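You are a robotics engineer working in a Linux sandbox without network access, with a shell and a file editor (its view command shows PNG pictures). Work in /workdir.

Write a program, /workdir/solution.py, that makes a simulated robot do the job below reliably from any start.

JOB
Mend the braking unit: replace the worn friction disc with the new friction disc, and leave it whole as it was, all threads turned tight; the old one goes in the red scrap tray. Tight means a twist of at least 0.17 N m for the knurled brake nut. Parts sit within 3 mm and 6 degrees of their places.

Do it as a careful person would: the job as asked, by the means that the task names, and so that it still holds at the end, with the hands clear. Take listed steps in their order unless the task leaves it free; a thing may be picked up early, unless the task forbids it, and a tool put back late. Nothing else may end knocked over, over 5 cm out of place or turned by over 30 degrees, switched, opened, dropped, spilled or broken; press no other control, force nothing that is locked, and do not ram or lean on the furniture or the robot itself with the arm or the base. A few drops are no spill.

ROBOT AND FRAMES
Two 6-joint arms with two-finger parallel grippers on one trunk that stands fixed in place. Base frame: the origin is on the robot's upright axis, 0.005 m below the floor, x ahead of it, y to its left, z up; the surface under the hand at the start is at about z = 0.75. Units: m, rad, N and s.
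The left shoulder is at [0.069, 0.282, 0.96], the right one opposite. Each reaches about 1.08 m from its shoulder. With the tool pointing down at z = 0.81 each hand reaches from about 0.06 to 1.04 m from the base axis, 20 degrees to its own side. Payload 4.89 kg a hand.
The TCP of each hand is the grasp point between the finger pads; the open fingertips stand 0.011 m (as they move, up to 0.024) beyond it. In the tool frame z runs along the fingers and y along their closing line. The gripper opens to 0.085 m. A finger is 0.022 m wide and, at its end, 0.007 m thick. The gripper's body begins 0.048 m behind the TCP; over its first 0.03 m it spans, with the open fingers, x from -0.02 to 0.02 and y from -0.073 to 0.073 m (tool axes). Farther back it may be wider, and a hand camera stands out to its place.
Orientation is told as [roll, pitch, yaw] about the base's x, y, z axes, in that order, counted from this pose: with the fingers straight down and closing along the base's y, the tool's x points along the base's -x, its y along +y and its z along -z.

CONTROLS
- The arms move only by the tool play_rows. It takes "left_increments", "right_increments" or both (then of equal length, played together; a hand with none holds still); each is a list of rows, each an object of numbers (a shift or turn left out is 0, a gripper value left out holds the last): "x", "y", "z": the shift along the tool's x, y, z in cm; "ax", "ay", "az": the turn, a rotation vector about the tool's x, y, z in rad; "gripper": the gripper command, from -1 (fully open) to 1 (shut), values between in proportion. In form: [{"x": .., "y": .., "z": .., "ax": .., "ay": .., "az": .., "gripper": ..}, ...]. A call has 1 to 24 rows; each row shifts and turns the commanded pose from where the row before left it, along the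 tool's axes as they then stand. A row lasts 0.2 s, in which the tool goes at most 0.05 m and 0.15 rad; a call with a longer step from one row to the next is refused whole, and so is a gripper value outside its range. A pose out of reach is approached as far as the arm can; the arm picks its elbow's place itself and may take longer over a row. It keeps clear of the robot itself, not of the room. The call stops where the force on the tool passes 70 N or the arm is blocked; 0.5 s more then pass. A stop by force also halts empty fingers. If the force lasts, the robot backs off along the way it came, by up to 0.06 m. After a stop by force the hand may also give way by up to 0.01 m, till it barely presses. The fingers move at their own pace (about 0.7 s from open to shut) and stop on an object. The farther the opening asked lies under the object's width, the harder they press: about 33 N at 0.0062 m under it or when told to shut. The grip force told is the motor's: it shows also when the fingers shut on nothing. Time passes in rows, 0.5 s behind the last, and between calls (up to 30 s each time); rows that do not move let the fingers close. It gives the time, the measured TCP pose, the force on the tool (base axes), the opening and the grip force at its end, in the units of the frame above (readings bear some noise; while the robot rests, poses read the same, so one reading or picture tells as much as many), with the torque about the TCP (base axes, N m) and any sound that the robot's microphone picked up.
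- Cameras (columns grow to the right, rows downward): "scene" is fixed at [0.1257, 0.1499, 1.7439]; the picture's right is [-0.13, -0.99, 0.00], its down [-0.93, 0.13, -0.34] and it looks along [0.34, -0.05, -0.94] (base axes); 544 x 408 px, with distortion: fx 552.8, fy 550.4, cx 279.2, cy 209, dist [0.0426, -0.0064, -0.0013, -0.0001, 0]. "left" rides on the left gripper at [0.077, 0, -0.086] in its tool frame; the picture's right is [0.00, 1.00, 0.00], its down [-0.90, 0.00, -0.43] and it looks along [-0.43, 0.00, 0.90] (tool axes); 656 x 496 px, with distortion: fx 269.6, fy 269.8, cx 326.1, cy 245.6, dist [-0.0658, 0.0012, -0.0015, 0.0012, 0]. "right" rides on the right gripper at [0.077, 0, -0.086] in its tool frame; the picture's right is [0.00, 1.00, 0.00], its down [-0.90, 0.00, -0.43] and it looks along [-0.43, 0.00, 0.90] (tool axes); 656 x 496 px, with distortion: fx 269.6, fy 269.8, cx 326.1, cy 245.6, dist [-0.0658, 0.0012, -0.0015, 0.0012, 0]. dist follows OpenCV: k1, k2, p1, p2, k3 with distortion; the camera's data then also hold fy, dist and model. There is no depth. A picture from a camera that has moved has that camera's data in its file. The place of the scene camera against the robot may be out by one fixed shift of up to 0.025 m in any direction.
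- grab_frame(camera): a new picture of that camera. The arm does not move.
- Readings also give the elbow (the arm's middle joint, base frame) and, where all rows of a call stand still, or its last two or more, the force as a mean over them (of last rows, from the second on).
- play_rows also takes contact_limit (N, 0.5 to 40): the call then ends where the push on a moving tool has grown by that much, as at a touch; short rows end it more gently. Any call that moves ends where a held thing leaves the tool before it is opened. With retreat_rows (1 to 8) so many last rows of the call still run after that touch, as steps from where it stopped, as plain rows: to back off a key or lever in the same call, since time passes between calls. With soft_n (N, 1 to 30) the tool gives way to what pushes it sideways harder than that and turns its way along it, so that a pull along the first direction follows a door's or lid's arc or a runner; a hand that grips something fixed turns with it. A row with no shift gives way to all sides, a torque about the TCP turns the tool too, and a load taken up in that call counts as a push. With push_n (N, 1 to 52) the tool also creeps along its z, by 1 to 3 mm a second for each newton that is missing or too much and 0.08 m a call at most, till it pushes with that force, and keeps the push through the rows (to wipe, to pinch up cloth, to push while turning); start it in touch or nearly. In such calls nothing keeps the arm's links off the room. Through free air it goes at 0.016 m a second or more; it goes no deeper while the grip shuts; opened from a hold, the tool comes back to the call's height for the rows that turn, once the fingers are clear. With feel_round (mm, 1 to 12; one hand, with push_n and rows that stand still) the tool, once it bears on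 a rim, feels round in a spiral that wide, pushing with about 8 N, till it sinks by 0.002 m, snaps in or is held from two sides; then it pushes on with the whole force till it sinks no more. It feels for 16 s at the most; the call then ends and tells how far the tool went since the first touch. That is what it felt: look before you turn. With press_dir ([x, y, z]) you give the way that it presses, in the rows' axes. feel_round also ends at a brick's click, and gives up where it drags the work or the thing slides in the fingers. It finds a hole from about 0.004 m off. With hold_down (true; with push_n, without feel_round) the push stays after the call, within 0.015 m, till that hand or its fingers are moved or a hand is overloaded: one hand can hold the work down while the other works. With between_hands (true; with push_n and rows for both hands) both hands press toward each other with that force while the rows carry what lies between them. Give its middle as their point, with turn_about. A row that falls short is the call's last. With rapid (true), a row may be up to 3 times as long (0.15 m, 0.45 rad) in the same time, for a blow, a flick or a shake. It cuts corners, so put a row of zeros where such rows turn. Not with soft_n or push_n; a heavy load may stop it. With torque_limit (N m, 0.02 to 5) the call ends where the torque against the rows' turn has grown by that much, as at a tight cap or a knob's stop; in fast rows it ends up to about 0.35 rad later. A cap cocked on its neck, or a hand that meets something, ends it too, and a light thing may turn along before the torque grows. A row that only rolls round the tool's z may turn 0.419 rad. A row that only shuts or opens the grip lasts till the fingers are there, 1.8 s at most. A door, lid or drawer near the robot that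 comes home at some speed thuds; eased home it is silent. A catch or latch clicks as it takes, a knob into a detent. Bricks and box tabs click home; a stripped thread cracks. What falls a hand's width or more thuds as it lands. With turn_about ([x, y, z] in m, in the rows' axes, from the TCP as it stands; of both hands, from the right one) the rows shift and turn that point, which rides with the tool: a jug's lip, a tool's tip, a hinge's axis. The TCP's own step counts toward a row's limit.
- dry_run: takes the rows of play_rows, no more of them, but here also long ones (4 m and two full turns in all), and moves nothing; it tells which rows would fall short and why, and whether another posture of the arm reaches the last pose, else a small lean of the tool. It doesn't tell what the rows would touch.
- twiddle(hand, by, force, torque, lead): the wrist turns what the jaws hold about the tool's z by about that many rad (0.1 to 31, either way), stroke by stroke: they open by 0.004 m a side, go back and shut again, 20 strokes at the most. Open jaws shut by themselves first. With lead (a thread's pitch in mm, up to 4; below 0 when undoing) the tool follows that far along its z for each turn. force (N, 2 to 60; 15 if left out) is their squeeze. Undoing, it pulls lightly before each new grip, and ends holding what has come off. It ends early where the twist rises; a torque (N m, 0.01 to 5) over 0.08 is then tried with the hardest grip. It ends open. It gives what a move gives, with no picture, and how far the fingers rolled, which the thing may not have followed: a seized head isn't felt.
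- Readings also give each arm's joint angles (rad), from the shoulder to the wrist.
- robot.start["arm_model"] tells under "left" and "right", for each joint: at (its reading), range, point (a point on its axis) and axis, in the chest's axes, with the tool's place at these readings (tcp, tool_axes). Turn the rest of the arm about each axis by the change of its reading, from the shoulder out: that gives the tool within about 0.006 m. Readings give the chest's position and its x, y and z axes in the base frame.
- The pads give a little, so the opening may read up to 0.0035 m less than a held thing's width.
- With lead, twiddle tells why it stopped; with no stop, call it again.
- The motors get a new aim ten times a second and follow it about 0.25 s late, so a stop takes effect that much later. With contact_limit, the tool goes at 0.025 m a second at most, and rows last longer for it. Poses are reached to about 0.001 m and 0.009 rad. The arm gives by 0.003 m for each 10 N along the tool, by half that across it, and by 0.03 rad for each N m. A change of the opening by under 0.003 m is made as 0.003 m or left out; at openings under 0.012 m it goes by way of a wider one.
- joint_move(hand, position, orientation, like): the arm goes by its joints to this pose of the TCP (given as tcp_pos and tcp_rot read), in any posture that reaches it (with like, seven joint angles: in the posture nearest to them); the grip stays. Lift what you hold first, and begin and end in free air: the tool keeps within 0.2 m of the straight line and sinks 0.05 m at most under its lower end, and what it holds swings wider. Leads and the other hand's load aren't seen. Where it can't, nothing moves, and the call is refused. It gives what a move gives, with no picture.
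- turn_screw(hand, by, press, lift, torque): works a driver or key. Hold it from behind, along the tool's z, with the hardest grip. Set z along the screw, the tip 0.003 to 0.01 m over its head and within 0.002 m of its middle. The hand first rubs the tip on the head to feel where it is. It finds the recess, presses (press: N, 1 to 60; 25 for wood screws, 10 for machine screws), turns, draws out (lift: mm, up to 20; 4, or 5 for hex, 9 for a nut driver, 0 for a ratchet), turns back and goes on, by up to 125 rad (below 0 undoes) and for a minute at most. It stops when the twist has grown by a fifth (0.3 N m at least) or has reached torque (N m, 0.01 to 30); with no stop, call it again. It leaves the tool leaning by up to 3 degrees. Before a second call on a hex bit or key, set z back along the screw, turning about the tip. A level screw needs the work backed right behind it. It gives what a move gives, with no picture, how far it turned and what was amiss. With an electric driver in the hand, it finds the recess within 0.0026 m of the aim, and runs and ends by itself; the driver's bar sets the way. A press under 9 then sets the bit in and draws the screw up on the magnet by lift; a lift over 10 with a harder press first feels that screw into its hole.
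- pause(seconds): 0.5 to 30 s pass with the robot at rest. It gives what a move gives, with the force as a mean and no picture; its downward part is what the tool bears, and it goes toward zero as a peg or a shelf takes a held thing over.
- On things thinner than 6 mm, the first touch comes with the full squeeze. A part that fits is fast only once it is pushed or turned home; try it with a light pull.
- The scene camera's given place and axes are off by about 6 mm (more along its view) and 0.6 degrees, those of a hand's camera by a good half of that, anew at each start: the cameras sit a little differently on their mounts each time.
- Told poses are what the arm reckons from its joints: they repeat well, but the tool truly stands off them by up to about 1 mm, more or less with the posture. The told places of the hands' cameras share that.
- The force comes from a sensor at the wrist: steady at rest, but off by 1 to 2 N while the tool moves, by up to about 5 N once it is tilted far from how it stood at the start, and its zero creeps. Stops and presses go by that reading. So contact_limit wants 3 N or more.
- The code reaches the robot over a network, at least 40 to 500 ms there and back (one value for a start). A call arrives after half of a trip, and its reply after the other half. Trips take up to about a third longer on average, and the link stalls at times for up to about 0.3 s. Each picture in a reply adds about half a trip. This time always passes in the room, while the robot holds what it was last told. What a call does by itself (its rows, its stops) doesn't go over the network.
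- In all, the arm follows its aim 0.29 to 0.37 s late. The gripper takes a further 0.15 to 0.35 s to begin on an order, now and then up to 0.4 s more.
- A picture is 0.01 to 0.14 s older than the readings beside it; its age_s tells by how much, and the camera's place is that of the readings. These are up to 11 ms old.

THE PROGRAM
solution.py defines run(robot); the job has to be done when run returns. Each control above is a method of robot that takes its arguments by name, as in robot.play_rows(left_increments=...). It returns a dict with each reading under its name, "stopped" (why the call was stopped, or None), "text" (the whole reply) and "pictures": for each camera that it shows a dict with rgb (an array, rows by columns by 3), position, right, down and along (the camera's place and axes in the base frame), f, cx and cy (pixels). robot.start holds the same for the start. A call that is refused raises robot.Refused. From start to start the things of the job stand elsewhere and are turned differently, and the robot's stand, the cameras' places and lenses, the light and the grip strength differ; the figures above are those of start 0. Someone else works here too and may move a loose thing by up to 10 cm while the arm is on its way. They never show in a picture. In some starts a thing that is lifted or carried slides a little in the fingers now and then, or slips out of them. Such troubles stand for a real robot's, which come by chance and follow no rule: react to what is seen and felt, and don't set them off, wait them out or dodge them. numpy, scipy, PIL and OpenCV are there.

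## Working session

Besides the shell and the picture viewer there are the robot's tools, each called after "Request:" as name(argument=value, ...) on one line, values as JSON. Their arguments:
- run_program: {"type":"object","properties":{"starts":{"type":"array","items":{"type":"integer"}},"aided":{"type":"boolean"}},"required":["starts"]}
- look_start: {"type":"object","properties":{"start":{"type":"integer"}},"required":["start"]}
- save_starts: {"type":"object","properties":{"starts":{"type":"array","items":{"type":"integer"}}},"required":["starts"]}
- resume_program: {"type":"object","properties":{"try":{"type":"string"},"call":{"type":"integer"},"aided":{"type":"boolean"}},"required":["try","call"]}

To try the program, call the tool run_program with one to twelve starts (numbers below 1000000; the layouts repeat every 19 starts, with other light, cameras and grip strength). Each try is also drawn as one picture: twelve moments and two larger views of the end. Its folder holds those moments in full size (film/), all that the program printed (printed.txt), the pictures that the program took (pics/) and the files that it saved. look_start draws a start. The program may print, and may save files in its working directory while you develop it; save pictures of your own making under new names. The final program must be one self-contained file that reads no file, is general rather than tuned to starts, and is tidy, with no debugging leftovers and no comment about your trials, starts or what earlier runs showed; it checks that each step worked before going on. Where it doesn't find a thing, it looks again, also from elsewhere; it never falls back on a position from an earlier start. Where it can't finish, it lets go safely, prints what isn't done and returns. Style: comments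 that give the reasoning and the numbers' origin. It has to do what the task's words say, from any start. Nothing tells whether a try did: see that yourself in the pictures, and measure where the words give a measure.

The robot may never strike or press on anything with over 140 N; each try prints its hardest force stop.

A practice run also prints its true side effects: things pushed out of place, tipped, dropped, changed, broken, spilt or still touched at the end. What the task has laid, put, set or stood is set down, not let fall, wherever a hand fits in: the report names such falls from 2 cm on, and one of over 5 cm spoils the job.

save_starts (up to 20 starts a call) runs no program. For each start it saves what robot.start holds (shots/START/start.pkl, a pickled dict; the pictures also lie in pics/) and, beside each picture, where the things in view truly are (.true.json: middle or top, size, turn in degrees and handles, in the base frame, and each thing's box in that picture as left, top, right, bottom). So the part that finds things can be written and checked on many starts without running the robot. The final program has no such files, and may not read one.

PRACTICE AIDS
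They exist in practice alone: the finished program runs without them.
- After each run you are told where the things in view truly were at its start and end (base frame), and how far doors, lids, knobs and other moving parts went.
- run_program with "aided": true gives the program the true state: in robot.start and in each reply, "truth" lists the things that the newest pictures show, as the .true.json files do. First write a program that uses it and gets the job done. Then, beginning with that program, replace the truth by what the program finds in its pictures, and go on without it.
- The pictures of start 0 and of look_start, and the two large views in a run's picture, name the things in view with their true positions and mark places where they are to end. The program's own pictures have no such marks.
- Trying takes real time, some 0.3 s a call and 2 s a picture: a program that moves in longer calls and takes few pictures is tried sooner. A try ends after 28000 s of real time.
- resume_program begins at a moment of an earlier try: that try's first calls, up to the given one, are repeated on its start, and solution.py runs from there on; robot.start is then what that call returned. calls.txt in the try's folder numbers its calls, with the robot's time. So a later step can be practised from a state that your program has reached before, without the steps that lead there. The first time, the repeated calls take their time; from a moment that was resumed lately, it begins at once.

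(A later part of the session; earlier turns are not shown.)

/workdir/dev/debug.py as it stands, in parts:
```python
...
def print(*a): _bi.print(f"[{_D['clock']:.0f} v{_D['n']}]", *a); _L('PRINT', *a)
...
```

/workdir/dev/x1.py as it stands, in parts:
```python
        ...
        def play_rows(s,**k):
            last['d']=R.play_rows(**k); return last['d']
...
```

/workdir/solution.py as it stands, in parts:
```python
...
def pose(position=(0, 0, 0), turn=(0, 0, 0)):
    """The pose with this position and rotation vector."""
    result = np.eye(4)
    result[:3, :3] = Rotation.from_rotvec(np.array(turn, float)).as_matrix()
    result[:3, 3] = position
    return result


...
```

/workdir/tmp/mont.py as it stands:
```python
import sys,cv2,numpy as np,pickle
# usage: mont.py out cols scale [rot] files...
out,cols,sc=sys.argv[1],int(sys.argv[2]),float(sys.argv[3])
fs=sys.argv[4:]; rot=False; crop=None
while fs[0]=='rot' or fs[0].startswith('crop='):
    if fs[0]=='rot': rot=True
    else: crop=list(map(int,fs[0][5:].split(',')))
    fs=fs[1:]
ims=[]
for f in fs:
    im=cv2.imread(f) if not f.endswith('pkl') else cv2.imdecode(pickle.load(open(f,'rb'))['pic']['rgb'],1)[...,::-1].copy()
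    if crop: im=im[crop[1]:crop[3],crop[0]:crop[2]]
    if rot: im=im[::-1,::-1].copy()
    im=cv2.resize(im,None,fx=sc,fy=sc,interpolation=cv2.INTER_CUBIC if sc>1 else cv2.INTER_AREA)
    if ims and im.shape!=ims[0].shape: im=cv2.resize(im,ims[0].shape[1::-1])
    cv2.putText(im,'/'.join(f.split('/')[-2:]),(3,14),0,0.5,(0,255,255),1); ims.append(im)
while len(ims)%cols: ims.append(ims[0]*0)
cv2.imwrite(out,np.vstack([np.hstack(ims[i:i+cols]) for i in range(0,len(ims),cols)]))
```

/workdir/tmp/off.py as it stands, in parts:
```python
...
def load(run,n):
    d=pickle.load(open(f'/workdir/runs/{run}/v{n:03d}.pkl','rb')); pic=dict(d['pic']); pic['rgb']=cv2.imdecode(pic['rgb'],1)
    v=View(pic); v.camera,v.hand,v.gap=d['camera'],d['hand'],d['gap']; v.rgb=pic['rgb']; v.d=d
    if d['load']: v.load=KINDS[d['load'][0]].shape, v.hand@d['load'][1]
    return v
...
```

```bash
cd /workdir && cat dev/p6_job.py
```

```text
# ---------------------------------------------------------------------------------------- the job

TIGHT = 0.17                # N m, from the task
TWIST_WANTED = 0.21         # over that by three times the torque reading's noise
STROKE = 2 * WRIST_SWING
STROKE_RISE = STROKE / (2 * np.pi) * PITCH
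COVER_PROUD = 0.0012        # the cover stops so far short of its seat till it is pressed
TRIES = 12


class Job(Handler):
    """The steps of the job.  Each begins by looking, so that it can be taken again after a mishap."""

    def __init__(self, robot):
        super().__init__(robot)
        self.idle_arm = Arm(robot, "right")

    # ---- the threads

    def turning_height(self):
        """The TCP's height at which the fingertips sweep 3 mm over the plate's collar."""
        return self.table + PLATE_SEAT + PLATE.height + 0.003 + fingertip(NUT_WIDTH)

    def straddle(self, nut, wrist):
        """Bring the open fingers down beside a nut on its stud."""
        arm = self.arm
        grasp = arm.facing((*self.seat(nut)[:2, 3], self.turning_height()), wrist)
        arm.play(arm.jaw_rows(NUT_WIDTH + 0.011) + arm.roll_rows(wrist - arm.wrist))
        self.travel(raised(grasp, 0.02))
        if arm.feel(grasp[:3, 3] - arm.aim[:3, 3], 8):
            raise Mishap(f"the fingers met something beside {nut.name}")

    def leave_studs(self):
        """Rise from a stud, gently at first, and unwind the wrist."""
        arm = self.arm
        arm.move(raised(arm.aim, 0.004 if arm.load else 0.02), 0.02)
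        arm.move(self.at_height(arm.aim, self.travel_height()), 0.02)
        arm.play(arm.roll_rows(-arm.wrist))

    def regrip(self, wrist):
        """Open by 5 mm a side, swing the wrist back to this angle and shut again."""
        arm = self.arm
        swing = arm.roll_rows(wrist - arm.wrist, self.turning_height() - arm.aim[2, 3])
        arm.play(arm.jaw_rows(NUT_WIDTH + 0.01) + swing + arm.jaw_rows(0))

    def turn_nut(self, nut, angle, step=0.4, **options):
        """Turn the gripped nut, following its thread; True if the twist ended the stroke."""
        arm = self.arm
        if abs(arm.gap - NUT_WIDTH) > 0.003:
            raise Mishap(f"the jaws have lost {nut.name}")
        return arm.play(arm.roll_rows(angle, angle / (2 * np.pi) * PITCH, step), rapid=step > 0.15, **options)

    def unscrew(self, nut, rise):
        """Undo a nut in strokes of the wrist till a light pull lifts it off the stud."""
        arm = self.arm
        self.straddle(nut, -WRIST_SWING)
        arm.jaws(0)
        self.fitted.discard(nut)
        nut.handled = True
        while rise < THREAD + 3 * STROKE_RISE:
            self.turn_nut(nut, STROKE)
            rise += STROKE_RISE
            if rise > THREAD:
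                before, nut.frame = arm.aim, raised(self.seat(nut), min(rise, THREAD + STROKE_RISE))
                if not arm.feel(0.006 * UP, 6, fine=0.006):
                    arm.load, arm.grip = nut, pose((nut.frame[2, 3] - before[2, 3]) * UP)
                    return
                arm.move(before)
            self.regrip(-WRIST_SWING)
        raise Mishap(f"{nut.name} has not come off")

    def start_thread(self, nut):
        """Set the held nut on its stud and turn it under a light push till it cannot be lifted."""
        arm = self.arm
        clear = STUD_TOP - NUT_SEAT + 0.004
        self.travel(arm.within_reach(arm.facing((*self.seat(nut)[:2, 3], self.travel_height()), arm.wrist)))
        for _ in range(3):
            arm.play(arm.roll_rows(WRIST_SWING - arm.wrist))
            self.lower_on(nut, THREAD, clear, yaw_of(nut.frame) - yaw_of(self.unit))
            arm.move(raised(arm.aim, -0.0012))      # the arm's give makes that a push of 4 N
            self.turn_nut(nut, -STROKE, torque_limit=0.12)
            arm.move(raised(arm.aim, 0.0012))
            before = arm.aim
            if arm.feel(0.005 * UP, 5, fine=0.005):
                arm.load = None
                arm.move(before)
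                return
        raise Mishap(f"the thread of {nut.name} does not catch")

    def run_down(self, nut, rise):
        """Spin a started nut down: fast while there is thread to spare, then slowly to its stop."""
        while rise > -0.002:
            self.regrip(WRIST_SWING)
            if self.turn_nut(nut, -STROKE, 0.4 if rise > 1.5 * STROKE_RISE else 0.14, torque_limit=0.1):
                if rise > 0.0025:
                    raise Mishap(f"{nut.name} jams on its thread")
                return
            rise -= STROKE_RISE
        raise Mishap(f"{nut.name} does not come to a stop")

    def tighten(self, nut):
        """Turn on in small steps till the wrist, at rest, bears the twist wanted; give that twist.

        The twist grows by about 0.6 N m a radian, so a step adds 0.03 N m.  The second highest
        reading counts, so that one noisy reading cannot pass a loose nut.
        """
        arm = self.arm
        readings = [0.0, 0.0]
        for _ in range(3):
            arm.play(arm.jaw_rows(NUT_WIDTH + 0.01) + arm.roll_rows(max(-1.0 - arm.wrist, 0)) + [{"x": 0.0}] * 4)
            zero = arm.twist
            arm.jaws(0)
            for _ in range(14):
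                self.turn_nut(nut, -0.05, 0.1)
                readings = sorted(readings + [arm.twist - zero])
                if readings[-2] >= TWIST_WANTED:
                    return readings[-2]
        return readings[-2]

    # ---- taking apart

    def clear_the_way(self):
        """Draw the right hand back in front of its shoulder: the left needs its room at the tray."""
        self.idle_arm.move(upright(self.idle_arm.base + (0.34, -0.12, 0.22), yaw_of(self.idle_arm.aim)))

    def take_off(self, part, lift, goal=None):
        """Take a part out of its seat, or from wherever a mishap has left it."""
        if self.is_seated(part, self.locate_unit()) or part in self.fitted:
            self.fitted.add(part)
            part.frame = self.seat(part)
        else:
            self.locate(part)
        if goal is not None:        # it will come there turned as the arm turns on the way
            swing = yaw_of(self.arm.facing(goal)) - yaw_of(self.arm.facing(part.frame[:3, 3]))
            goal = upright(goal, yaw_of(part.frame) + swing)
        self.pick(part, lift, goal)

    def remove(self, part, top):
        """Lift a part over things that reach up to `top`, and park it."""
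        self.look_for_room(part)
        self.take_off(part, top + 0.008 - part.seat[2])
        self.park()
        if tilt_of(part.frame) > 0.3:       # left on its side, it could roll away
            self.fetch(part, 0.012)
            self.park()

    def find_nuts(self):
        """The cover looks the same both ways round; the nuts tell which way the unit stands."""
        view = self.locate_unit()
        turned = [self.unit @ upright((0, 0, 0), turn) for turn in (0, np.pi)]
        scores = [np.mean([match(NUT.shape, unit @ pose(nut.seat), [view], reach=2.0) for nut in self.nuts])
                  for unit in turned]
        if max(scores) < SEEN:
            raise Mishap("the three nuts are not to be seen")
        if scores[1] > scores[0]:
            self.unit, self.cover.frame = turned[1], self.cover.frame @ upright((0, 0, 0), np.pi)

    def remove_nut(self, nut):
        self.look_for_room(nut)
        rise = self.nut_rise(nut)
        if rise is None and nut not in self.fitted:
            self.locate(nut)
            self.pick(nut, 0.012)
        else:
            self.unscrew(nut, 0 if nut in self.fitted else rise)
            self.leave_studs()
        self.park()

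    def tray_spot(self):
        return np.array([*self.tray.frame[:2, 3], self.table + TRAY_FLOOR])

    def scrap_worn_disc(self):
        arm, tray = self.arm, self.tray
        self.locate(tray)
        self.take_off(self.worn, 0.04, self.tray_spot())
        if MOST_LEAN < tilt_of(arm.grip) < np.pi - MOST_LEAN:
            raise Mishap("the worn disc cannot be laid flat with this grip")
        hand = self.placing([self.tray_spot()])
        self.travel(self.at_height(hand, self.travel_height(hand)))
        self.follow(tray, [arm.look()])
        self.set_down([self.tray_spot()])

        self.locate(self.worn)
        x, y, z = apply(relative(tray.frame, self.worn.frame), WORN_DISC.middle)
        if max(abs(x), abs(y)) > 0.04 or z > 0.02 or match(TRAY.shape, tray.frame, self.close_views, reach=4.0) < SEEN:
            raise Mishap("the worn disc is not in the tray")

    # ---- putting together

    def install(self, part, top, rest=0.0):
        """Put a part into its seat, over things that reach up to `top`."""
        arm, clear = self.arm, top + 0.005 - part.seat[2]
        view = self.locate_unit()
        if flat_distance(part.frame, self.unit) > 0.05 or not self.is_seated(part, view):
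            self.fetch(part, *((0.012, None) if part is self.new else (clear, self.seat(part))))
            # Cover and plate go back turned as they were; the new disc fits in six turns.
            turns = np.arange(6) * part.kind.period if part is self.new else [0.0]
            hands = [self.hand_for(raised(self.seat(part), clear) @ upright((0, 0, 0), turn)) for turn in turns]
            efforts = [abs(arm.posture(hand).wrist) + 10 * (not arm.reaches(hand)) for hand in hands]
            self.lower_on(part, rest, clear, turns[np.argmin(efforts)])
            self.let_go()
            arm.jaws(LOOKING_GAP)
            # From one side, glare on bare metal may wash the outlines out.
            if not any(self.is_seated(part, self.look_at_unit(wrist)) for wrist in (0, 1.5, -1.5)):
                raise Mishap(f"{part.name} does not sit right")
        self.fitted.add(part)

    def install_nut(self, nut):
        arm = self.arm
        rise = self.nut_rise(nut)
        if rise is None:
            self.fetch(nut, 0.012)
        elif rise > 0.0015:         # left loose or jammed on the stud by an earlier go
            self.unscrew(nut, rise)
        if arm.load:
            self.start_thread(nut)
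            rise = THREAD - STROKE_RISE
        else:
            self.straddle(nut, WRIST_SWING)
        self.run_down(nut, rise)
        twist = self.tighten(nut)
        arm.jaws(NUT_WIDTH + 0.011)
        self.leave_studs()
        rise = self.nut_rise(nut)
        if rise is None or rise > 0.0015 or twist < TIGHT + 0.015:
            raise Mishap(f"{nut.name} is not down and tight ({twist:.2f} N m)")
        self.fitted.add(nut)
        print(f"{nut.name} is down and holds {twist:.2f} N m")

    def press_cover(self):
        """Press the cover till it snaps home.  Push fits take 45 N at most; a step adds under 10 N."""
        arm = self.arm
        self.locate_unit()
        self.touch_knob()
        start, zero = arm.aim, arm.push
        for _ in range(10):
            arm.move(raised(arm.aim, -0.003))
            if "snap" in arm.text or arm.push - zero > 46:
                break
        home, push = "snap" in arm.text or self.height_over_knob() < COVER_PROUD / 3, arm.push - zero
        arm.move(raised(start, 0.016), 0.01)
        if not home:
            raise Mishap("the cover does not go home")
        print(f"the cover is home, pressed with {push:.0f} N")

    # ---- the whole

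    def withdraw(self):
        self.arm.move(self.at_height(self.arm.aim, self.table + SURVEY_HEIGHT))

    def rise(self):
        """Feel the way up to the travel height; False if something holds the hand back."""
        arm = self.arm
        shift = self.at_height(arm.aim, self.travel_height(arm.aim))[:3, 3] - arm.aim[:3, 3]
        return shift[2] < 0.002 or not arm.feel(shift, 15)

    def free_hand(self):
        """After a mishap: set down what is still held, and rise clear with open jaws."""
        arm = self.arm
        if arm.load and self.rise():
            self.park()
        arm.jaws(min(arm.gap + 0.012, FULL_GAP))
        self.rise()

    def unload(self):
        """Where no free spot is to be had: lower the load into the tray, which keeps it from rolling off."""
        if self.arm.load:
            self.look_from((*self.tray.frame[:2, 3], self.travel_height()))
            self.arm.feel((self.table - self.arm.aim[2, 3]) * UP, 5)
            self.let_go()

    def attempt(self, title, action):
        """Take a step, again and again if need be; True once it has worked."""
        for count in range(TRIES):
            try:
                if count:
                    self.free_hand()
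                action()
                return True
            except (Mishap, self.robot.Refused) as mishap:
                print(f"{title}: {mishap}")
        return False

    def steps(self):
        nut_top = NUT_SEAT + NUT.height
        return [("clear the way", self.clear_the_way),
                ("find the unit", self.calibrate),
                ("find the leaflet", self.find_leaflet),
                ("find the new disc", partial(self.locate, self.new)),
                ("find the scrap tray", partial(self.locate, self.tray)),
                ("take the cover off", partial(self.remove, self.cover, nut_top)),
                ("find the nuts", self.find_nuts),
                *[(f"undo {nut.name}", partial(self.remove_nut, nut)) for nut in self.nuts],
                ("take the pressure plate off", partial(self.remove, self.plate, STUD_TOP)),
                ("put the worn disc in the scrap tray", self.scrap_worn_disc),
                ("fit the new disc", partial(self.install, self.new, STUD_TOP)),
                ("fit the pressure plate", partial(self.install, self.plate, STUD_TOP)),
                *[(f"fit and tighten {nut.name}", partial(self.install_nut, nut)) for nut in self.nuts],
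                ("fit the cover", partial(self.install, self.cover, nut_top, COVER_PROUD)),
                ("press the cover home", self.press_cover),
                ("take the hand away", self.withdraw)]

    def run(self):
        steps = self.steps()
        while steps and self.attempt(*steps[0]):
            steps.pop(0)
        if steps:
            print("Not done: " + "; ".join(title for title, _ in steps))
            if not self.attempt("let go", self.free_hand):
                self.attempt("let go", self.unload)
            self.attempt("take the hand away", self.withdraw)
        else:
            print("Done: the new disc is in, the nuts are tight, the cover is on, the worn disc is in the tray.")


def run(robot):
    Job(robot).run()
```

```bash
cd /workdir && python3 - <<'E'
import json,glob,numpy as np
for f in sorted(glob.glob('runs/028_start169/pics/*_left.json'))[-62:]:
    d=json.load(open(f))
    print(f[-13:], np.round(d['position'],3), np.round(d['right'],2), {k:d[k] for k in d if 'clock' in k or k=='t'})
print(d.keys())
E
sed -n 380,441p runs/028_start169/calls.txt | tr '\n' ';'; cat build.sh dev/debug.py; cat tmp/t14.py
```

```text
296_left.json [0.337 0.121 0.99 ] [0.87 0.49 0.  ] {}
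305_left.json [0.311 0.098 0.979] [0.55 0.83 0.  ] {}
307_left.json [0.311 0.097 0.979] [0.55 0.84 0.  ] {}
310_left.json [0.438 0.445 0.979] [-0.84 -0.54  0.  ] {}
312_left.json [0.34  0.464 0.98 ] [-0.61  0.79  0.  ] {}
314_left.json [0.351 0.567 0.979] [ 0.76  0.66 -0.  ] {}
319_left.json [0.333 0.461 0.887] [-0.59  0.81 -0.  ] {}
325_left.json [0.316 0.114 0.986] [ 0.71  0.7  -0.  ] {}
332_left.json [0.311 0.098 0.979] [ 0.55  0.84 -0.  ] {}
334_left.json [0.3   0.037 0.98 ] [-0.25  0.97  0.  ] {}
337_left.json [0.357 0.149 0.979] [-0.97  0.26 -0.  ] {}
339_left.json [0.303 0.236 0.979] [0.19 0.98 0.  ] {}
341_left.json [0.387 0.297 0.979] [ 0.99 -0.12  0.  ] {}
345_left.json [0.304 0.232 0.895] [0.14 0.99 0.  ] {}
353_left.json [0.458 0.007 0.989] [-0.77 -0.64 -0.  ] {}
395_left.json [0.301 0.036 0.984] [-0.26  0.97  0.  ] {}
397_left.json [ 0.37  -0.02   0.984] [-1.    0.04  0.  ] {}
400_left.json [ 0.268 -0.151  0.981] [-0.59  0.81 -0.  ] {}
402_left.json [ 0.28  -0.048  0.979] [ 0.76  0.64 -0.  ] {}
404_left.json [ 0.383 -0.054  0.979] [ 0.7  -0.72 -0.  ] {}
408_left.json [ 0.283 -0.046  0.895] [ 0.79  0.61 -0.  ] {}
417_left.json [0.394 0.021 0.989] [-0.79 -0.61  0.  ] {}
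454_left.json [ 0.37  -0.021  0.984] [-1.    0.04  0.  ] {}
457_left.json [0.394 0.13  0.984] [ 0.97 -0.26  0.  ] {}
460_left.json [ 0.391 -0.179  0.98 ] [ 0.62 -0.79  0.  ] {}
462_left.json [ 0.29  -0.162  0.979] [ 0.83  0.55 -0.  ] {}
464_left.json [ 0.266 -0.262  0.98 ] [-0.49  0.87  0.  ] {}
468_left.json [ 0.297 -0.158  0.895] [0.89 0.46 0.  ] {}
478_left.json [0.394 0.129 1.012] [ 0.97 -0.26 -0.  ] {}
480_left.json [ 0.393 -0.18   1.013] [ 0.62 -0.79 -0.  ] {}
482_left.json [ 0.29  -0.162  1.013] [ 0.83  0.55 -0.  ] {}
484_left.json [ 0.265 -0.263  1.013] [-0.5   0.87 -0.  ] {}
490_left.json [0.396 0.128 0.981] [ 0.96 -0.27 -0.01] {}
492_left.json [ 0.347 -0.194  0.979] [ 0.56 -0.83 -0.  ] {}
494_left.json [ 0.247 -0.17   0.98 ] [ 0.87  0.5  -0.  ] {}
500_left.json [0.393 0.13  0.978] [ 0.97 -0.25 -0.  ] {}
502_left.json [ 0.347 -0.193  0.979] [ 0.56 -0.83 -0.  ] {}
504_left.json [ 0.246 -0.169  0.98 ] [0.87 0.5  0.  ] {}
509_left.json [0.394 0.129 0.979] [ 0.97 -0.26 -0.  ] {}
511_left.json [ 0.347 -0.192  0.979] [ 0.56 -0.83 -0.  ] {}
513_left.json [ 0.246 -0.169  0.979] [ 0.87  0.5  -0.  ] {}
518_left.json [0.396 0.128 0.979] [ 0.97 -0.26 -0.  ] {}
520_left.json [ 0.347 -0.193  0.978] [ 0.56 -0.83 -0.  ] {}
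523_left.json [ 0.247 -0.169  0.98 ] [0.87 0.5  0.  ] {}
528_left.json [0.394 0.129 0.977] [ 0.97 -0.26 -0.  ] {}
530_left.json [ 0.346 -0.194  0.979] [ 0.56 -0.83 -0.01] {}
532_left.json [ 0.248 -0.169  0.979] [ 0.87  0.5  -0.  ] {}
537_left.json [0.394 0.129 0.978] [ 0.97 -0.26 -0.  ] {}
539_left.json [ 0.348 -0.193  0.979] [ 0.56 -0.83 -0.  ] {}
541_left.json [ 0.246 -0.169  0.98 ] [ 0.87  0.5  -0.  ] {}
546_left.json [0.397 0.128 0.978] [ 0.96 -0.26 -0.  ] {}
548_left.json [ 0.347 -0.193  0.978] [ 0.56 -0.83 -0.  ] {}
550_left.json [ 0.247 -0.169  0.979] [ 0.87  0.5  -0.  ] {}
556_left.json [0.394 0.129 0.979] [ 0.97 -0.26 -0.  ] {}
558_left.json [ 0.346 -0.193  0.979] [ 0.56 -0.83 -0.  ] {}
560_left.json [ 0.246 -0.169  0.979] [ 0.86  0.5  -0.  ] {}
565_left.json [0.394 0.128 0.98 ] [ 0.97 -0.26  0.  ] {}
567_left.json [ 0.346 -0.192  0.979] [ 0.56 -0.83  0.  ] {}
569_left.json [ 0.248 -0.168  0.98 ] [ 0.87  0.49 -0.  ] {}
574_left.json [0.393 0.129 0.979] [ 0.97 -0.26 -0.  ] {}
576_left.json [ 0.348 -0.193  0.979] [ 0.56 -0.83  0.  ] {}
578_left.json [ 0.247 -0.169  0.979] [0.87 0.5  0.  ] {}
dict_keys(['position', 'right', 'down', 'along', 'f', 'cx', 'cy', 'fy', 'dist', 'model', 'age_s'])
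380 943.2 s play_rows;381 947.0 s play_rows;382 952.5 s play_rows;383 958.7 s play_rows;384 961.1 s play_rows;385 963.6 s play_rows;386 965.2 s play_rows;387 966.4 s play_rows;388 967.5 s play_rows;389 968.7 s play_rows;390 969.8 s play_rows;391 971.0 s play_rows;392 972.2 s play_rows;393 973.7 s play_rows;394 975.3 s play_rows;395 976.6 s play_rows;396 978.4 s play_rows;397 980.2 s play_rows;398 985.3 s play_rows;399 985.7 s grab_frame;400 991.7 s play_rows;401 994.3 s play_rows;402 994.6 s grab_frame;403 997.4 s play_rows;404 999.0 s play_rows;405 999.3 s grab_frame;406 1003.7 s play_rows;407 1004.0 s grab_frame;408 1008.4 s play_rows;409 1008.8 s grab_frame;410 1011.6 s play_rows;411 1015.6 s play_rows;412 1017.8 s play_rows;413 1018.1 s grab_frame;414 1020.7 s play_rows;415 1022.5 s play_rows;416 1024.2 s play_rows;417 1025.9 s play_rows;418 1027.4 s play_rows;419 1029.9 s play_rows;420 1031.9 s play_rows;421 1034.8 s play_rows;422 1035.2 s grab_frame;423 1038.4 s play_rows;424 1038.7 s grab_frame;425 1043.1 s play_rows;426 1043.5 s grab_frame;427 1047.8 s play_rows;428 1048.2 s grab_frame;429 1060.8 s play_rows;430 1062.4 s play_rows;431 1064.0 s play_rows;432 1069.1 s play_rows;433 1071.1 s play_rows;434 1071.4 s grab_frame;435 1074.8 s play_rows;436 1075.2 s grab_frame;437 1079.5 s play_rows;438 1079.9 s grab_frame;439 1082.8 s play_rows;440 1084.6 s play_rows;441 1086.2 s play_rows;#!/bin/bash
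cd /workdir
cat dev/p0_head.py dev/p1_shapes.py dev/p1b_kinds.py dev/p2_vision.py dev/p3_arm.py dev/p4_find.py dev/p5_handle.py dev/p6_job.py > dev/core.py
cp dev/core.py solution.py
for f in "$@"; do cat dev/$f.py >> solution.py; done
python3 -m py_compile solution.py


# ======== development wrapper (not part of the final program)
import pickle as _pk, time as _tm, functools as _ft, builtins as _bi, traceback as _tb
np.set_printoptions(precision=4, suppress=True, linewidth=200)
_D = dict(n=0, truth=[], clock=0, t0=_tm.time(), job=None, hook=None, last=None)
_log = open('log.txt', 'w')
def _L(*a): _bi.print(f"[{_D['clock']:.0f}]", *a, file=_log, flush=True)
def print(*a): _bi.print(f"[{_D['clock']:.0f} v{_D['n']}]", *a); _L('PRINT', *a)
def _f(fr): return None if fr is None else f"{fr[:3,3]} y{np.degrees(yaw_of(fr)):.1f} t{np.degrees(tilt_of(fr)):.1f}"
_NAMES = {id(COVER): 'red brake cover', id(NUT): 'knurled brake nut', id(PLATE): 'pressure plate', id(NEW_DISC): 'new friction disc', id(WORN_DISC): 'worn friction disc', id(TRAY): 'red scrap tray'}
def _err(kind, fr):
    if fr is None: return ''
    name = _NAMES.get(id(kind), 'braking unit'); h = 0.09 if name == 'braking unit' else 0.025 if kind is TRAY else kind.height
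    c = apply(fr, (0, 0, h / 2)); ts = [t for t in _D['truth'] or [] if t['name'] == name and 'centre' in t]
    if not ts: return ''
    t = min(ts, key=lambda t: np.linalg.norm(c - t['centre'])); per = np.pi if kind is None else kind.period or 1e-6
    return f"ERR {np.round((c - t['centre']) * 1000, 1)} yaw {np.degrees(wrap(yaw_of(fr) - np.radians(t['yaw']), per)):.1f} truetilt {t['tilt']}"
class _Rob:
    def __init__(s, r): s.r = r; s.start = r.start; s.Refused = r.Refused
    def grab_frame(s, camera):
        d = s.r.grab_frame(camera=camera); _D['truth'] = d.get('truth'); _D['pic'] = d['pictures'][camera]; return d
    def __getattr__(s, n):
        def raw(**k):
            d = getattr(s.r, n)(**k); _D['clock'] = d['clock']; _D['last'] = d
            ex = [l[:150] for l in d['text'].split('\n') if not l.startswith(('left_', 'right_', 'chest', 'clock', 'left joints', 'right joints'))]
            _L('   .', n, {a: (len(b) if isinstance(b, list) else b) for a, b in k.items()}, d['left_tcp_pos'], d['left_tcp_rot'], 'F', d['left_ft_force'], 'Tz', d['left_torque'][2], 'gap', d['left_finger_gap'], d['left_grasp_force'], 'q6', d['left_joint angles'][-1], ex or '')
            j = _D['job']
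            if j and j.arm.load and d.get('truth'):
                h = pose(d['left_tcp_pos'], Rotation.from_euler('xyz', d['left_tcp_rot']).as_rotvec()); old = _D['truth']; _D['truth'] = d['truth']
                _L('   . held', _err(j.arm.load.kind, h @ j.arm.grip)); _D['truth'] = old
            return d
        return (lambda **k: _D['hook'](raw, k)) if _D['hook'] else raw
def _wrap(cls, name, after):
    f = getattr(cls, name)
    def g(self, *a, **k):
        r = f(self, *a, **k); after(self, r, *a); return r
    setattr(cls, name, g)
def _look(arm, v):
    _D['n'] += 1; _D['view'] = v; j = _D['job']; pic = dict(_D['pic']); pic['rgb'] = cv2.imencode('.png', np.asarray(pic['rgb'], np.uint8))[1]
    _pk.dump(dict(pic=pic, camera=v.camera, hand=v.hand, gap=v.gap, load=arm.load and (_NAMES[id(arm.load.kind)], arm.grip), truth=_D['truth'], clock=_D['clock'], unit=j.unit, leaflet=j.leaflet, table=j.table,
                  fitted=[p.name for p in j.fitted], frames={p.name: p.frame for p in j.parts}), open(f"v{_D['n']:03d}.pkl", 'wb'))
    _L(f"  view v{_D['n']:03d}", [x.name for x in _tb.extract_stack() if x.name not in ('g', 'look', '_look', 'look_from', 'look_at_unit', 'nut_rise', '<genexpr>', '<listcomp>')][-2:])
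def _q(kind, fr, views, **k): return [round(match(kind.shape, fr, [v], **k), 2) for v in views]
_wrap(Arm, 'look', _look)
_wrap(Job, 'calibrate', lambda j, r: _L('calibrated', j.arm.correction[:3, 3], turn_of(j.arm.correction), 'table', round(j.table, 4), _err(COVER, j.cover.frame)))
_wrap(Job, 'find_leaflet', lambda j, r: _L('leaflet', _f(j.leaflet), [(np.round(relative(upright(np.array(t['centre']) - 0.1325 * UP, np.radians(t['yaw'])), j.leaflet)[:3, 3] - (-0.022, -0.051, 0.077), 3)) for t in _D['truth'] or [] if t['name'] == 'brake leaflet' and j.leaflet is not None]))
_wrap(Job, 'past_leaflet', lambda j, r, a, b, h: r > h and _L('DETOUR', round(r - h, 3), a[:3, 3], b[:3, 3], j.arm.load and j.arm.load.name))
_wrap(Job, 'inspect', lambda j, r, p, g: _L('inspect', p.name, r, *((_f(p.frame), _q(p.kind, p.frame, j.close_views), _err(p.kind, p.frame)) if r else ())))
_wrap(Job, 'search', lambda j, r, p, vs, *a: _L('search', p.name, [(_f(x), _q(p.kind, x, vs), _err(p.kind, x)) for x in r]))
_wrap(Job, 'sight_unit', lambda j, r, v: _L('unit', r, _f(j.unit), 'q', _q(j.unit_kind(), j.unit, [v]), _err(None, j.unit)))
_wrap(Job, 'check_grip', lambda j, r, v: _L('grip', j.arm.load.name, 'slid', r, _f(j.arm.grip), 'q', _q(j.arm.load.kind, v.hand @ j.arm.grip, [v], held=True), _err(j.arm.load.kind, v.hand @ j.arm.grip)))
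_wrap(Job, 'plan_grasp', lambda j, r, p, *a: _L('grasp', p.name, _f(r[0]), r[1], 'hand', _f(p.frame @ r[0]), 'room', round(j.clearance(p.frame @ r[0], r[1] + OPENING, p), 4)))
_wrap(Job, 'placing', lambda j, r, s: _L('placing', j.arm.load.name, len(s), 'hand', _f(r), 'part', _f(r @ j.arm.grip)))
_wrap(Job, 'nut_rise', lambda j, r, n: _L('rise', n.name, r and round(r * 1000, 2), _q(NUT, raised(j.seat(n), r or 0), [_D['view']], reach=2.0)))
_wrap(Job, 'is_seated', lambda j, r, p, v: _L('seated', p.name, r, _q(p.kind, j.seat(p), [v], reach=1.5), _err(p.kind, j.seat(p))))
_wrap(Job, 'attempt', lambda j, r, t, *a: _L('=== done' if r else '=== FAILED', t, 'real', round(_tm.time() - _D['t0'])))
def run(robot):
    j = _D['job'] = Job(_Rob(robot)); j.run()
__name__='x'
exec(open('/workdir/tmp/t7.py').read())
import re
def job_at(run,n):
    v=load(run,n); j,_=mk(0); j.unit,j.table=v.d['unit'],v.d['table']
    for p in j.parts: p.frame=v.d['frames'][p.name]
    j.fitted={p for p in j.parts if p.name in v.d['fitted']}
    return j,v
_ja=job_at
def job_at(run,n):
    j,v=_ja(run,n); j.leaflet=v.d.get('leaflet'); return j,v
```

```bash
cd /workdir && P=runs/028_start169/pics; python3 tmp/mont.py tmp/m.png 3 0.8 $P/460_left.png $P/462_left.png $P/468_left.png $P/480_left.png $P/482_left.png $P/484_left.png $P/492_left.png $P/494_left.png $P/578_left.png; cat tmp/t7.py; cat tmp/off.py; ls tmp
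```

```text
exec(open('/workdir/tmp/off.py').read())
import json,time
def mk(s):
    class R: start=pickle.load(open(f'/workdir/shots/{s}/start.pkl','rb'))
    T={}
    for ss in (s%19+19,s%19,s):
      for f in glob.glob(f'/workdir/shots/{ss}/pics/*.true.json'):
        for t in json.load(open(f))['things']:
            if 'centre' in t: T[t['name']]=t
    j=Job(R); u=T['braking unit']; j.table=u['foot_top_z'][0]; j.unit=upright((*u['centre'][:2],j.table),np.radians(u['yaw']))
    for p in j.fitted: p.frame=j.seat(p)
    return j,T
if __name__=='__main__':
  for s in range(19):
    j,T=mk(s); out=[]
    def P(p,lift,goal=None):
        t=time.time()
        try:
            g,w,_=j.plan_grasp(p,lift,goal); h=p.frame@g
            out.append(f"{p.name[4:9]} lean{np.degrees(tilt_of(g)):.0f} w{w} tip{(apply(g,hand_balls(w)[:140,:3])[:,2].min())*1e3:.1f} q6{j.arm.posture(h).wrist:.1f} room{j.clearance(h,w+OPENING,p)*1e3:.0f} {time.time()-t:.1f}s")
        except Mishap as m: out.append(str(m))
    P(j.cover,0.072); j.cover.frame=None
    for n in j.nuts: n.frame=None
    P(j.plate,0.023); j.plate.frame=None
    if 'red scrap tray' in T:
        goal=np.array([*T['red scrap tray']['centre'][:2],j.table+0.004]); sw=yaw_of(j.arm.facing(goal))-yaw_of(j.arm.facing(j.unit[:3,3]))
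        P(j.worn,0.04,upright(goal,yaw_of(j.unit)+sw))
    j.new.frame=upright((*T['new friction disc']['centre'][:2],j.table+0.008),np.radians(T['new friction disc']['yaw'])); P(j.new,0.012)
    print(s,' | '.join(out))
import sys,pickle,cv2,numpy as np,glob
sys.path.insert(0,'/workdir/dev')
from core import *
import core
np.set_printoptions(precision=4,suppress=True,linewidth=200)
KINDS={'red brake cover':COVER,'knurled brake nut':NUT,'pressure plate':PLATE,'new friction disc':NEW_DISC,'worn friction disc':WORN_DISC,'red scrap tray':TRAY}
def load(run,n):
    d=pickle.load(open(f'/workdir/runs/{run}/v{n:03d}.pkl','rb')); pic=dict(d['pic']); pic['rgb']=cv2.imdecode(pic['rgb'],1)
    v=View(pic); v.camera,v.hand,v.gap=d['camera'],d['hand'],d['gap']; v.rgb=pic['rgb']; v.d=d
    if d['load']: v.load=KINDS[d['load'][0]].shape, v.hand@d['load'][1]
    return v
def true_frames(v,name):
    k=KINDS[name]; h=0.025 if k is TRAY else k.height
    return [upright(np.array(t['centre'])-h/2*UP,np.radians(t['yaw'])) for t in v.d['truth'] or [] if t['name']==name and 'centre' in t]
def draw(v,items,path=None,around=None,half=70,sc=4):
    im=cv2.resize(v.rgb[...,::-1],None,fx=sc,fy=sc,interpolation=cv2.INTER_CUBIC)
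    for shape,fr,*held in items:
        idx,px,n,off=v.edges(shape,fr,1.0,bool(held))
        p=px-np.where(np.isfinite(off),off,0)[:,None]*n
        for q,o in zip(p,off): cv2.circle(im,tuple(np.round((q+0.5)*sc-0.5).astype(int).tolist()),1,(0,255,0) if abs(o)<1 else (255,0,255),-1)
    if around is not None:
        c=np.clip(v.project(np.array([around]))[0],half,np.array(v.rgb.shape[1::-1])-half).astype(int); im=im[(c[1]-half)*sc:(c[1]+half)*sc,(c[0]-half)*sc:(c[0]+half)*sc]
    if path: cv2.imwrite(path,im)
    return im
def f2(fr): return f"{fr[:3,3]} y{np.degrees(yaw_of(fr)):.1f} t{np.degrees(tilt_of(fr)):.1f}"
a.png
a52.png
a53.png
a54.png
b.png
cal.py
chk.py
e.py
ed1.py
ed2.py
ed3.py
ed4.py
hist.py
hist2.py
lg.sh
m.png
m.py
m2.png
m2.py
m3.py
meas.py
mont.py
off.py
rect.py
sc0.png
sc1.png
seated.pkl
slides.py
sub.py
t1.py
t10.py
t11.py
t12.py
t13.py
t14.py
t15.py
t16.py
t17.py
t18.py
t19.py
t2.py
t20.py
t21.py
t22.py
t23.py
t24.py
t25.py
t26.py
t27.py
t28.py
t29.py
t3.py
t30.py
t31.py
t32.py
t33.py
t34.py
t35.py
t36.py
t37.py
t4.py
t40.py
t40b.py
t41.py
t42.py
t43.py
t44.py
t45.py
t46.py
t47.py
t48.py
t49.py
t5.py
t50.py
t6.py
t7.py
t8.py
t9.py
vis.py
```

View /workdir/tmp/m.png

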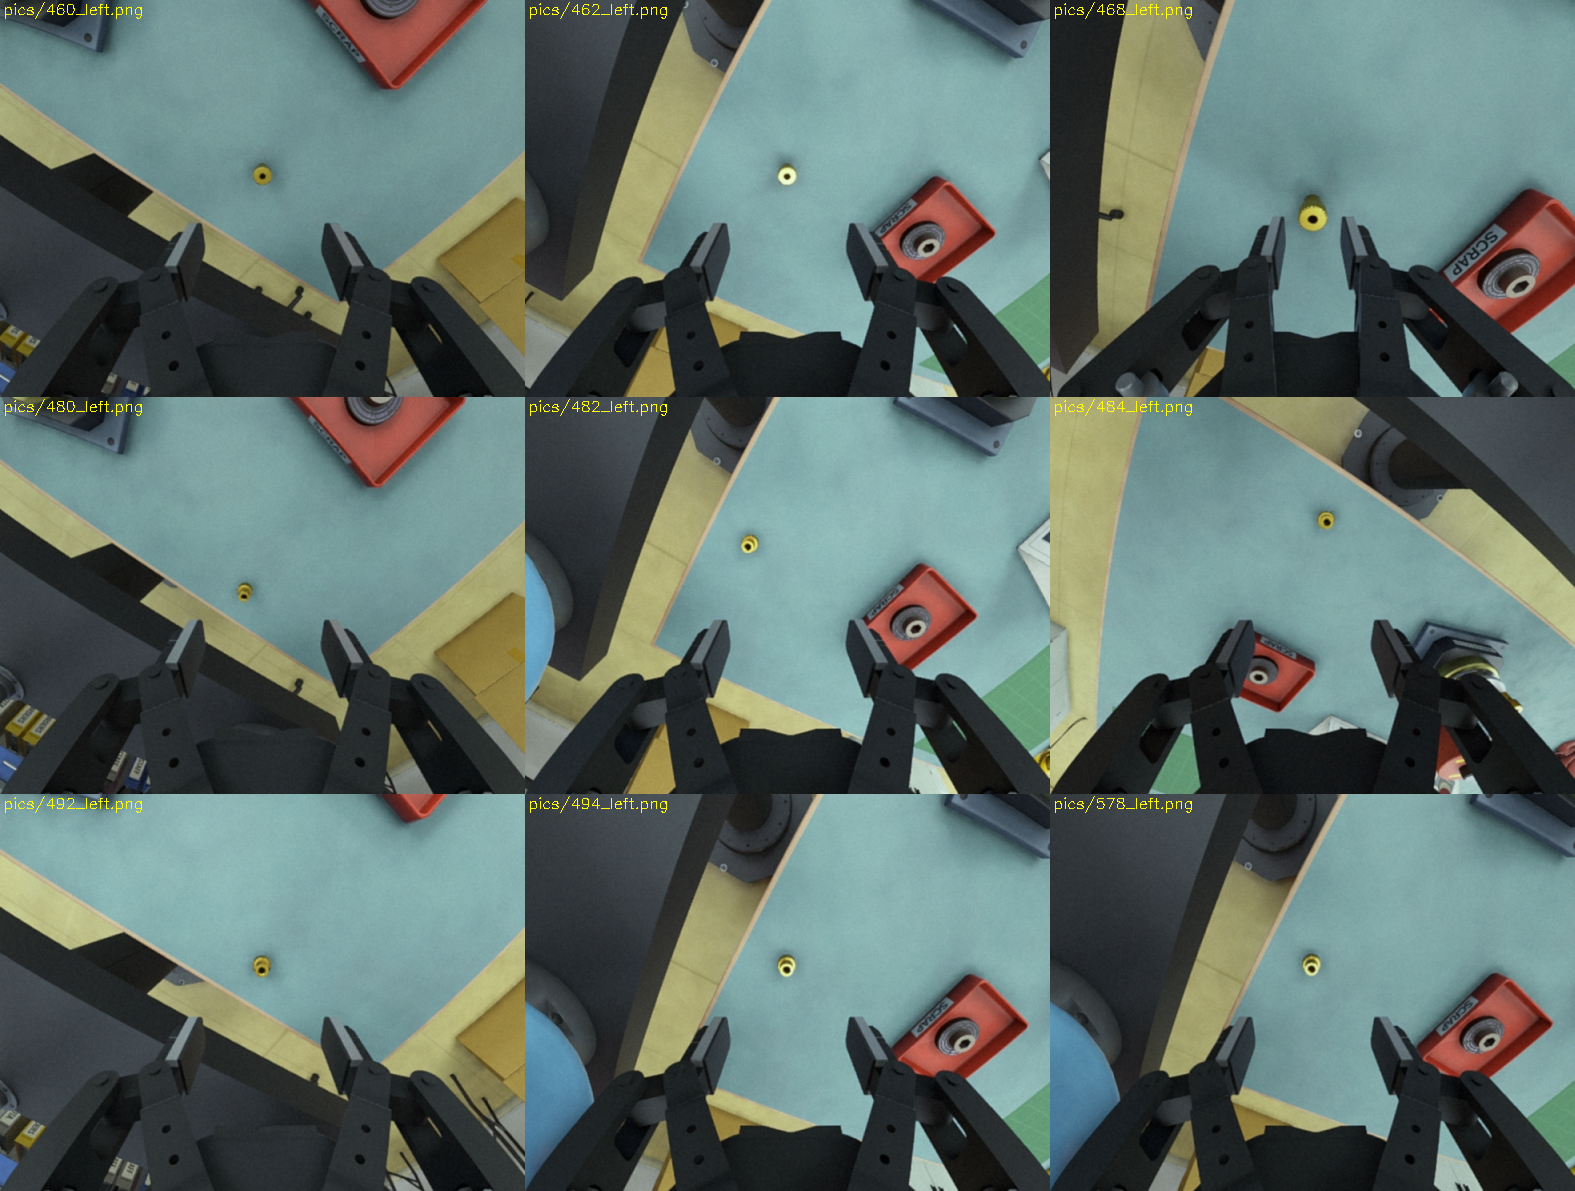

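```bash
cd /workdir && cp solution.py tmp/final28.py && cat > dev/probe.py <<'E'


import pickle
def run(robot):
    print(list(robot.start.keys()))
    np.set_printoptions(precision=3, suppress=True)
    s = robot.start
    hand = pose(s['left_tcp_pos'], Rotation.from_euler('xyz', s['left_tcp_rot']).as_rotvec())
    print(s['left_tcp_pos'], s['left_joint angles'], s['right_tcp_pos'], s['right_joint angles'])
    for n in (4, 8, 13):
        r = robot.dry_run(left_increments=[{'az': 0.115}] * n)
        print(n, {k: v for k, v in r.items() if k != 'pictures'})
    r = robot.play_rows(left_increments=[{'az': 0.115}] * 13)
    print(r['text'], r['stopped'])
    r = robot.play_rows(left_increments=[{'x': 0}] * 3)
    print(r['text'], r['stopped'])
E
./build.sh probe
```

```text
(no output)
```

Request:
resume_program(try="028_start169", call=438)

```text
start 169: the program ran to its end; ended at 1086 s after 5 calls; force stops 0; side effects: none; picture: runs/029_start169/film.png
truly, at the start (base frame, m): braking unit middle [0.374, 0.056, 0.793], turned -75.0 degrees; new friction disc middle [0.436, 0.394, 0.766], turned -175.0 degrees; red brake cover middle [0.374, 0.056, 0.837], turned -75.0 degrees; red scrap tray top [0.534, -0.205, 0.752], turned -93.0 degrees; brake leaflet middle [0.697, 0.158, 0.88], turned -96.0 degrees; red scrap tray middle [0.534, -0.205, 0.76], turned -93.0 degrees; spares board middle [0.488, 0.382, 0.752], turned -107.0 degrees
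truly, at the end (base frame, m): 
['stopped', 'text', 'clock', 'left_tcp_pos', 'left_tcp_rot', 'left_ft_force', 'left_torque', 'left_finger_gap', 'left_grasp_force', 'left_joint angles', 'left_elbow', 'right_tcp_pos', 'right_tcp_rot', 'right_ft_force', 'right_torque', 'right_finger_gap', 'right_grasp_force', 'right_joint angles', 'right_elbow', 'chest position', 'chest axes', 'taken', 'pictures', 'arm_model']
[0.2843, -0.2355, 0.8939] [1.047, 0.578, 0.0, 1.47, 2.044, 1.571, 0.0] [0.3997, -0.5399, 1.1793] [-0.721, -0.367, 0.0, 1.772, 1.403, 1.571, -0.721]
4 {'stopped': None, 'text': 'every row is in reach', 'every row is in reach': ''}
8 {'stopped': None, 'text': 'every row is in reach', 'every row is in reach': ''}
13 {'stopped': None, 'text': 'every row is in reach', 'every row is in reach': ''}
clock: 1084.7
left_tcp_pos: [0.2841, -0.2355, 0.8937]
left_tcp_rot: [0.0, -0.002, -2.541]
left_ft_force: [-0.5, -0.1, 0.2]
left_torque: [0.04, -0.07, -0.01]
left_finger_gap: 0.0699
left_grasp_force: 0.0
left_joint angles: [1.045, 0.576, 0.0, 1.473, 2.049, 1.569, -1.496]
left_elbow: [0.17, 0.2161, 1.3159]
right_tcp_pos: [0.3997, -0.5399, 1.1793]
right_tcp_rot: [0.002, 0.0, 0.0]
right_ft_force: [0.2, 1.3, 0.7]
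right_torque: [-0.17, 0.03, 0.0]
right_finger_gap: 0.0851
right_grasp_force: 0.0
right_joint angles: [-0.721, -0.367, 0.0, 1.772, 1.403, 1.571, -0.721]
right_elbow: [-0.05, -0.314, 1.3569]
left joints allow a turn about the tool's z of: [1.571, -2.269]
chest position: [-0.0001, -0.0, 0.9601]
chest axes: [[1.0, 0.0, 0.0], [0.0, 1.0, 0.0], [0.0, 0.0, 1.0]] None
clock: 1086.3
left_tcp_pos: [0.2841, -0.2355, 0.8938]
left_tcp_rot: [0.0, -0.002, -2.539]
left_ft_force: [-0.5, 0.2, 0.3]
left_mean force: [-0.55, -0.06, 0.33]
left_torque: [-0.01, -0.06, 0.0]
left_finger_gap: 0.0699
left_grasp_force: 0.1
left_joint angles: [1.045, 0.576, 0.0, 1.473, 2.049, 1.569, -1.494]
left_elbow: [0.17, 0.2161, 1.3159]
right_tcp_pos: [0.3997, -0.5399, 1.1793]
right_tcp_rot: [0.002, 0.0, 0.0]
right_ft_force: [0.1, 1.5, 1.0]
right_mean force: [0.12, 1.17, 0.67]
right_torque: [-0.2, 0.02, -0.01]
right_finger_gap: 0.0851
right_grasp_force: 0.0
right_joint angles: [-0.721, -0.367, 0.0, 1.772, 1.403, 1.571, -0.721]
right_elbow: [-0.05, -0.314, 1.3569]
left joints allow a turn about the tool's z of: [1.571, -2.269]
chest position: [-0.0001, -0.0, 0.9601]
chest axes: [[1.0, 0.0, 0.0], [0.0, 1.0, 0.0], [0.0, 0.0, 1.0]] None
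```

```bash
cd /workdir && cat > dev/probe.py <<'E'


def run(robot):
    print(robot.start['text'], robot.start['stopped'])
E
./build.sh probe
```

```text
(no output)
```

Request:
resume_program(try="028_start169", call=439)

```text
start 169: the program ran to its end; ended at 1083 s after 0 calls; force stops 0; side effects: none; picture: runs/030_start169/film.png
truly, at the start (base frame, m): braking unit middle [0.374, 0.056, 0.793], turned -75.0 degrees; new friction disc middle [0.436, 0.394, 0.766], turned -175.0 degrees; red brake cover middle [0.374, 0.056, 0.837], turned -75.0 degrees; red scrap tray top [0.534, -0.205, 0.752], turned -93.0 degrees; brake leaflet middle [0.697, 0.158, 0.88], turned -96.0 degrees; red scrap tray middle [0.534, -0.205, 0.76], turned -93.0 degrees; spares board middle [0.488, 0.382, 0.752], turned -107.0 degrees
truly, at the end (base frame, m): 
clock: 1082.8
left_tcp_pos: [0.2841, -0.2353, 0.8938]
left_tcp_rot: [0.003, -0.002, -0.152]
left_ft_force: [-1.0, -0.3, -0.8]
left_torque: [0.04, -0.12, -0.01]
left_finger_gap: 0.0699
left_grasp_force: 0.1
left_joint angles: [1.047, 0.578, 0.0, 1.471, 2.047, 1.574, 0.897]
left_elbow: [0.17, 0.2158, 1.316]
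left hand out of reach, approached as far as the arm can: row 9 (row 9: the arm would meet the other arm; short by 0.0 m and 0.087 rad)
right_tcp_pos: [0.3996, -0.54, 1.1795]
right_tcp_rot: [0.002, 0.0, 0.0]
right_ft_force: [0.1, 1.2, 0.6]
right_torque: [-0.16, 0.02, -0.01]
right_finger_gap: 0.0851
right_grasp_force: 0.1
right_joint angles: [-0.721, -0.367, 0.0, 1.772, 1.403, 1.571, -0.721]
right_elbow: [-0.0502, -0.314, 1.357]
left joints allow a turn about the tool's z of: [3.84, 0.0]
chest position: [-0.0001, -0.0, 0.9601]
chest axes: [[1.0, 0.0, 0.0], [0.0, 1.0, 0.0], [0.0, 0.0, 1.0]] None
```

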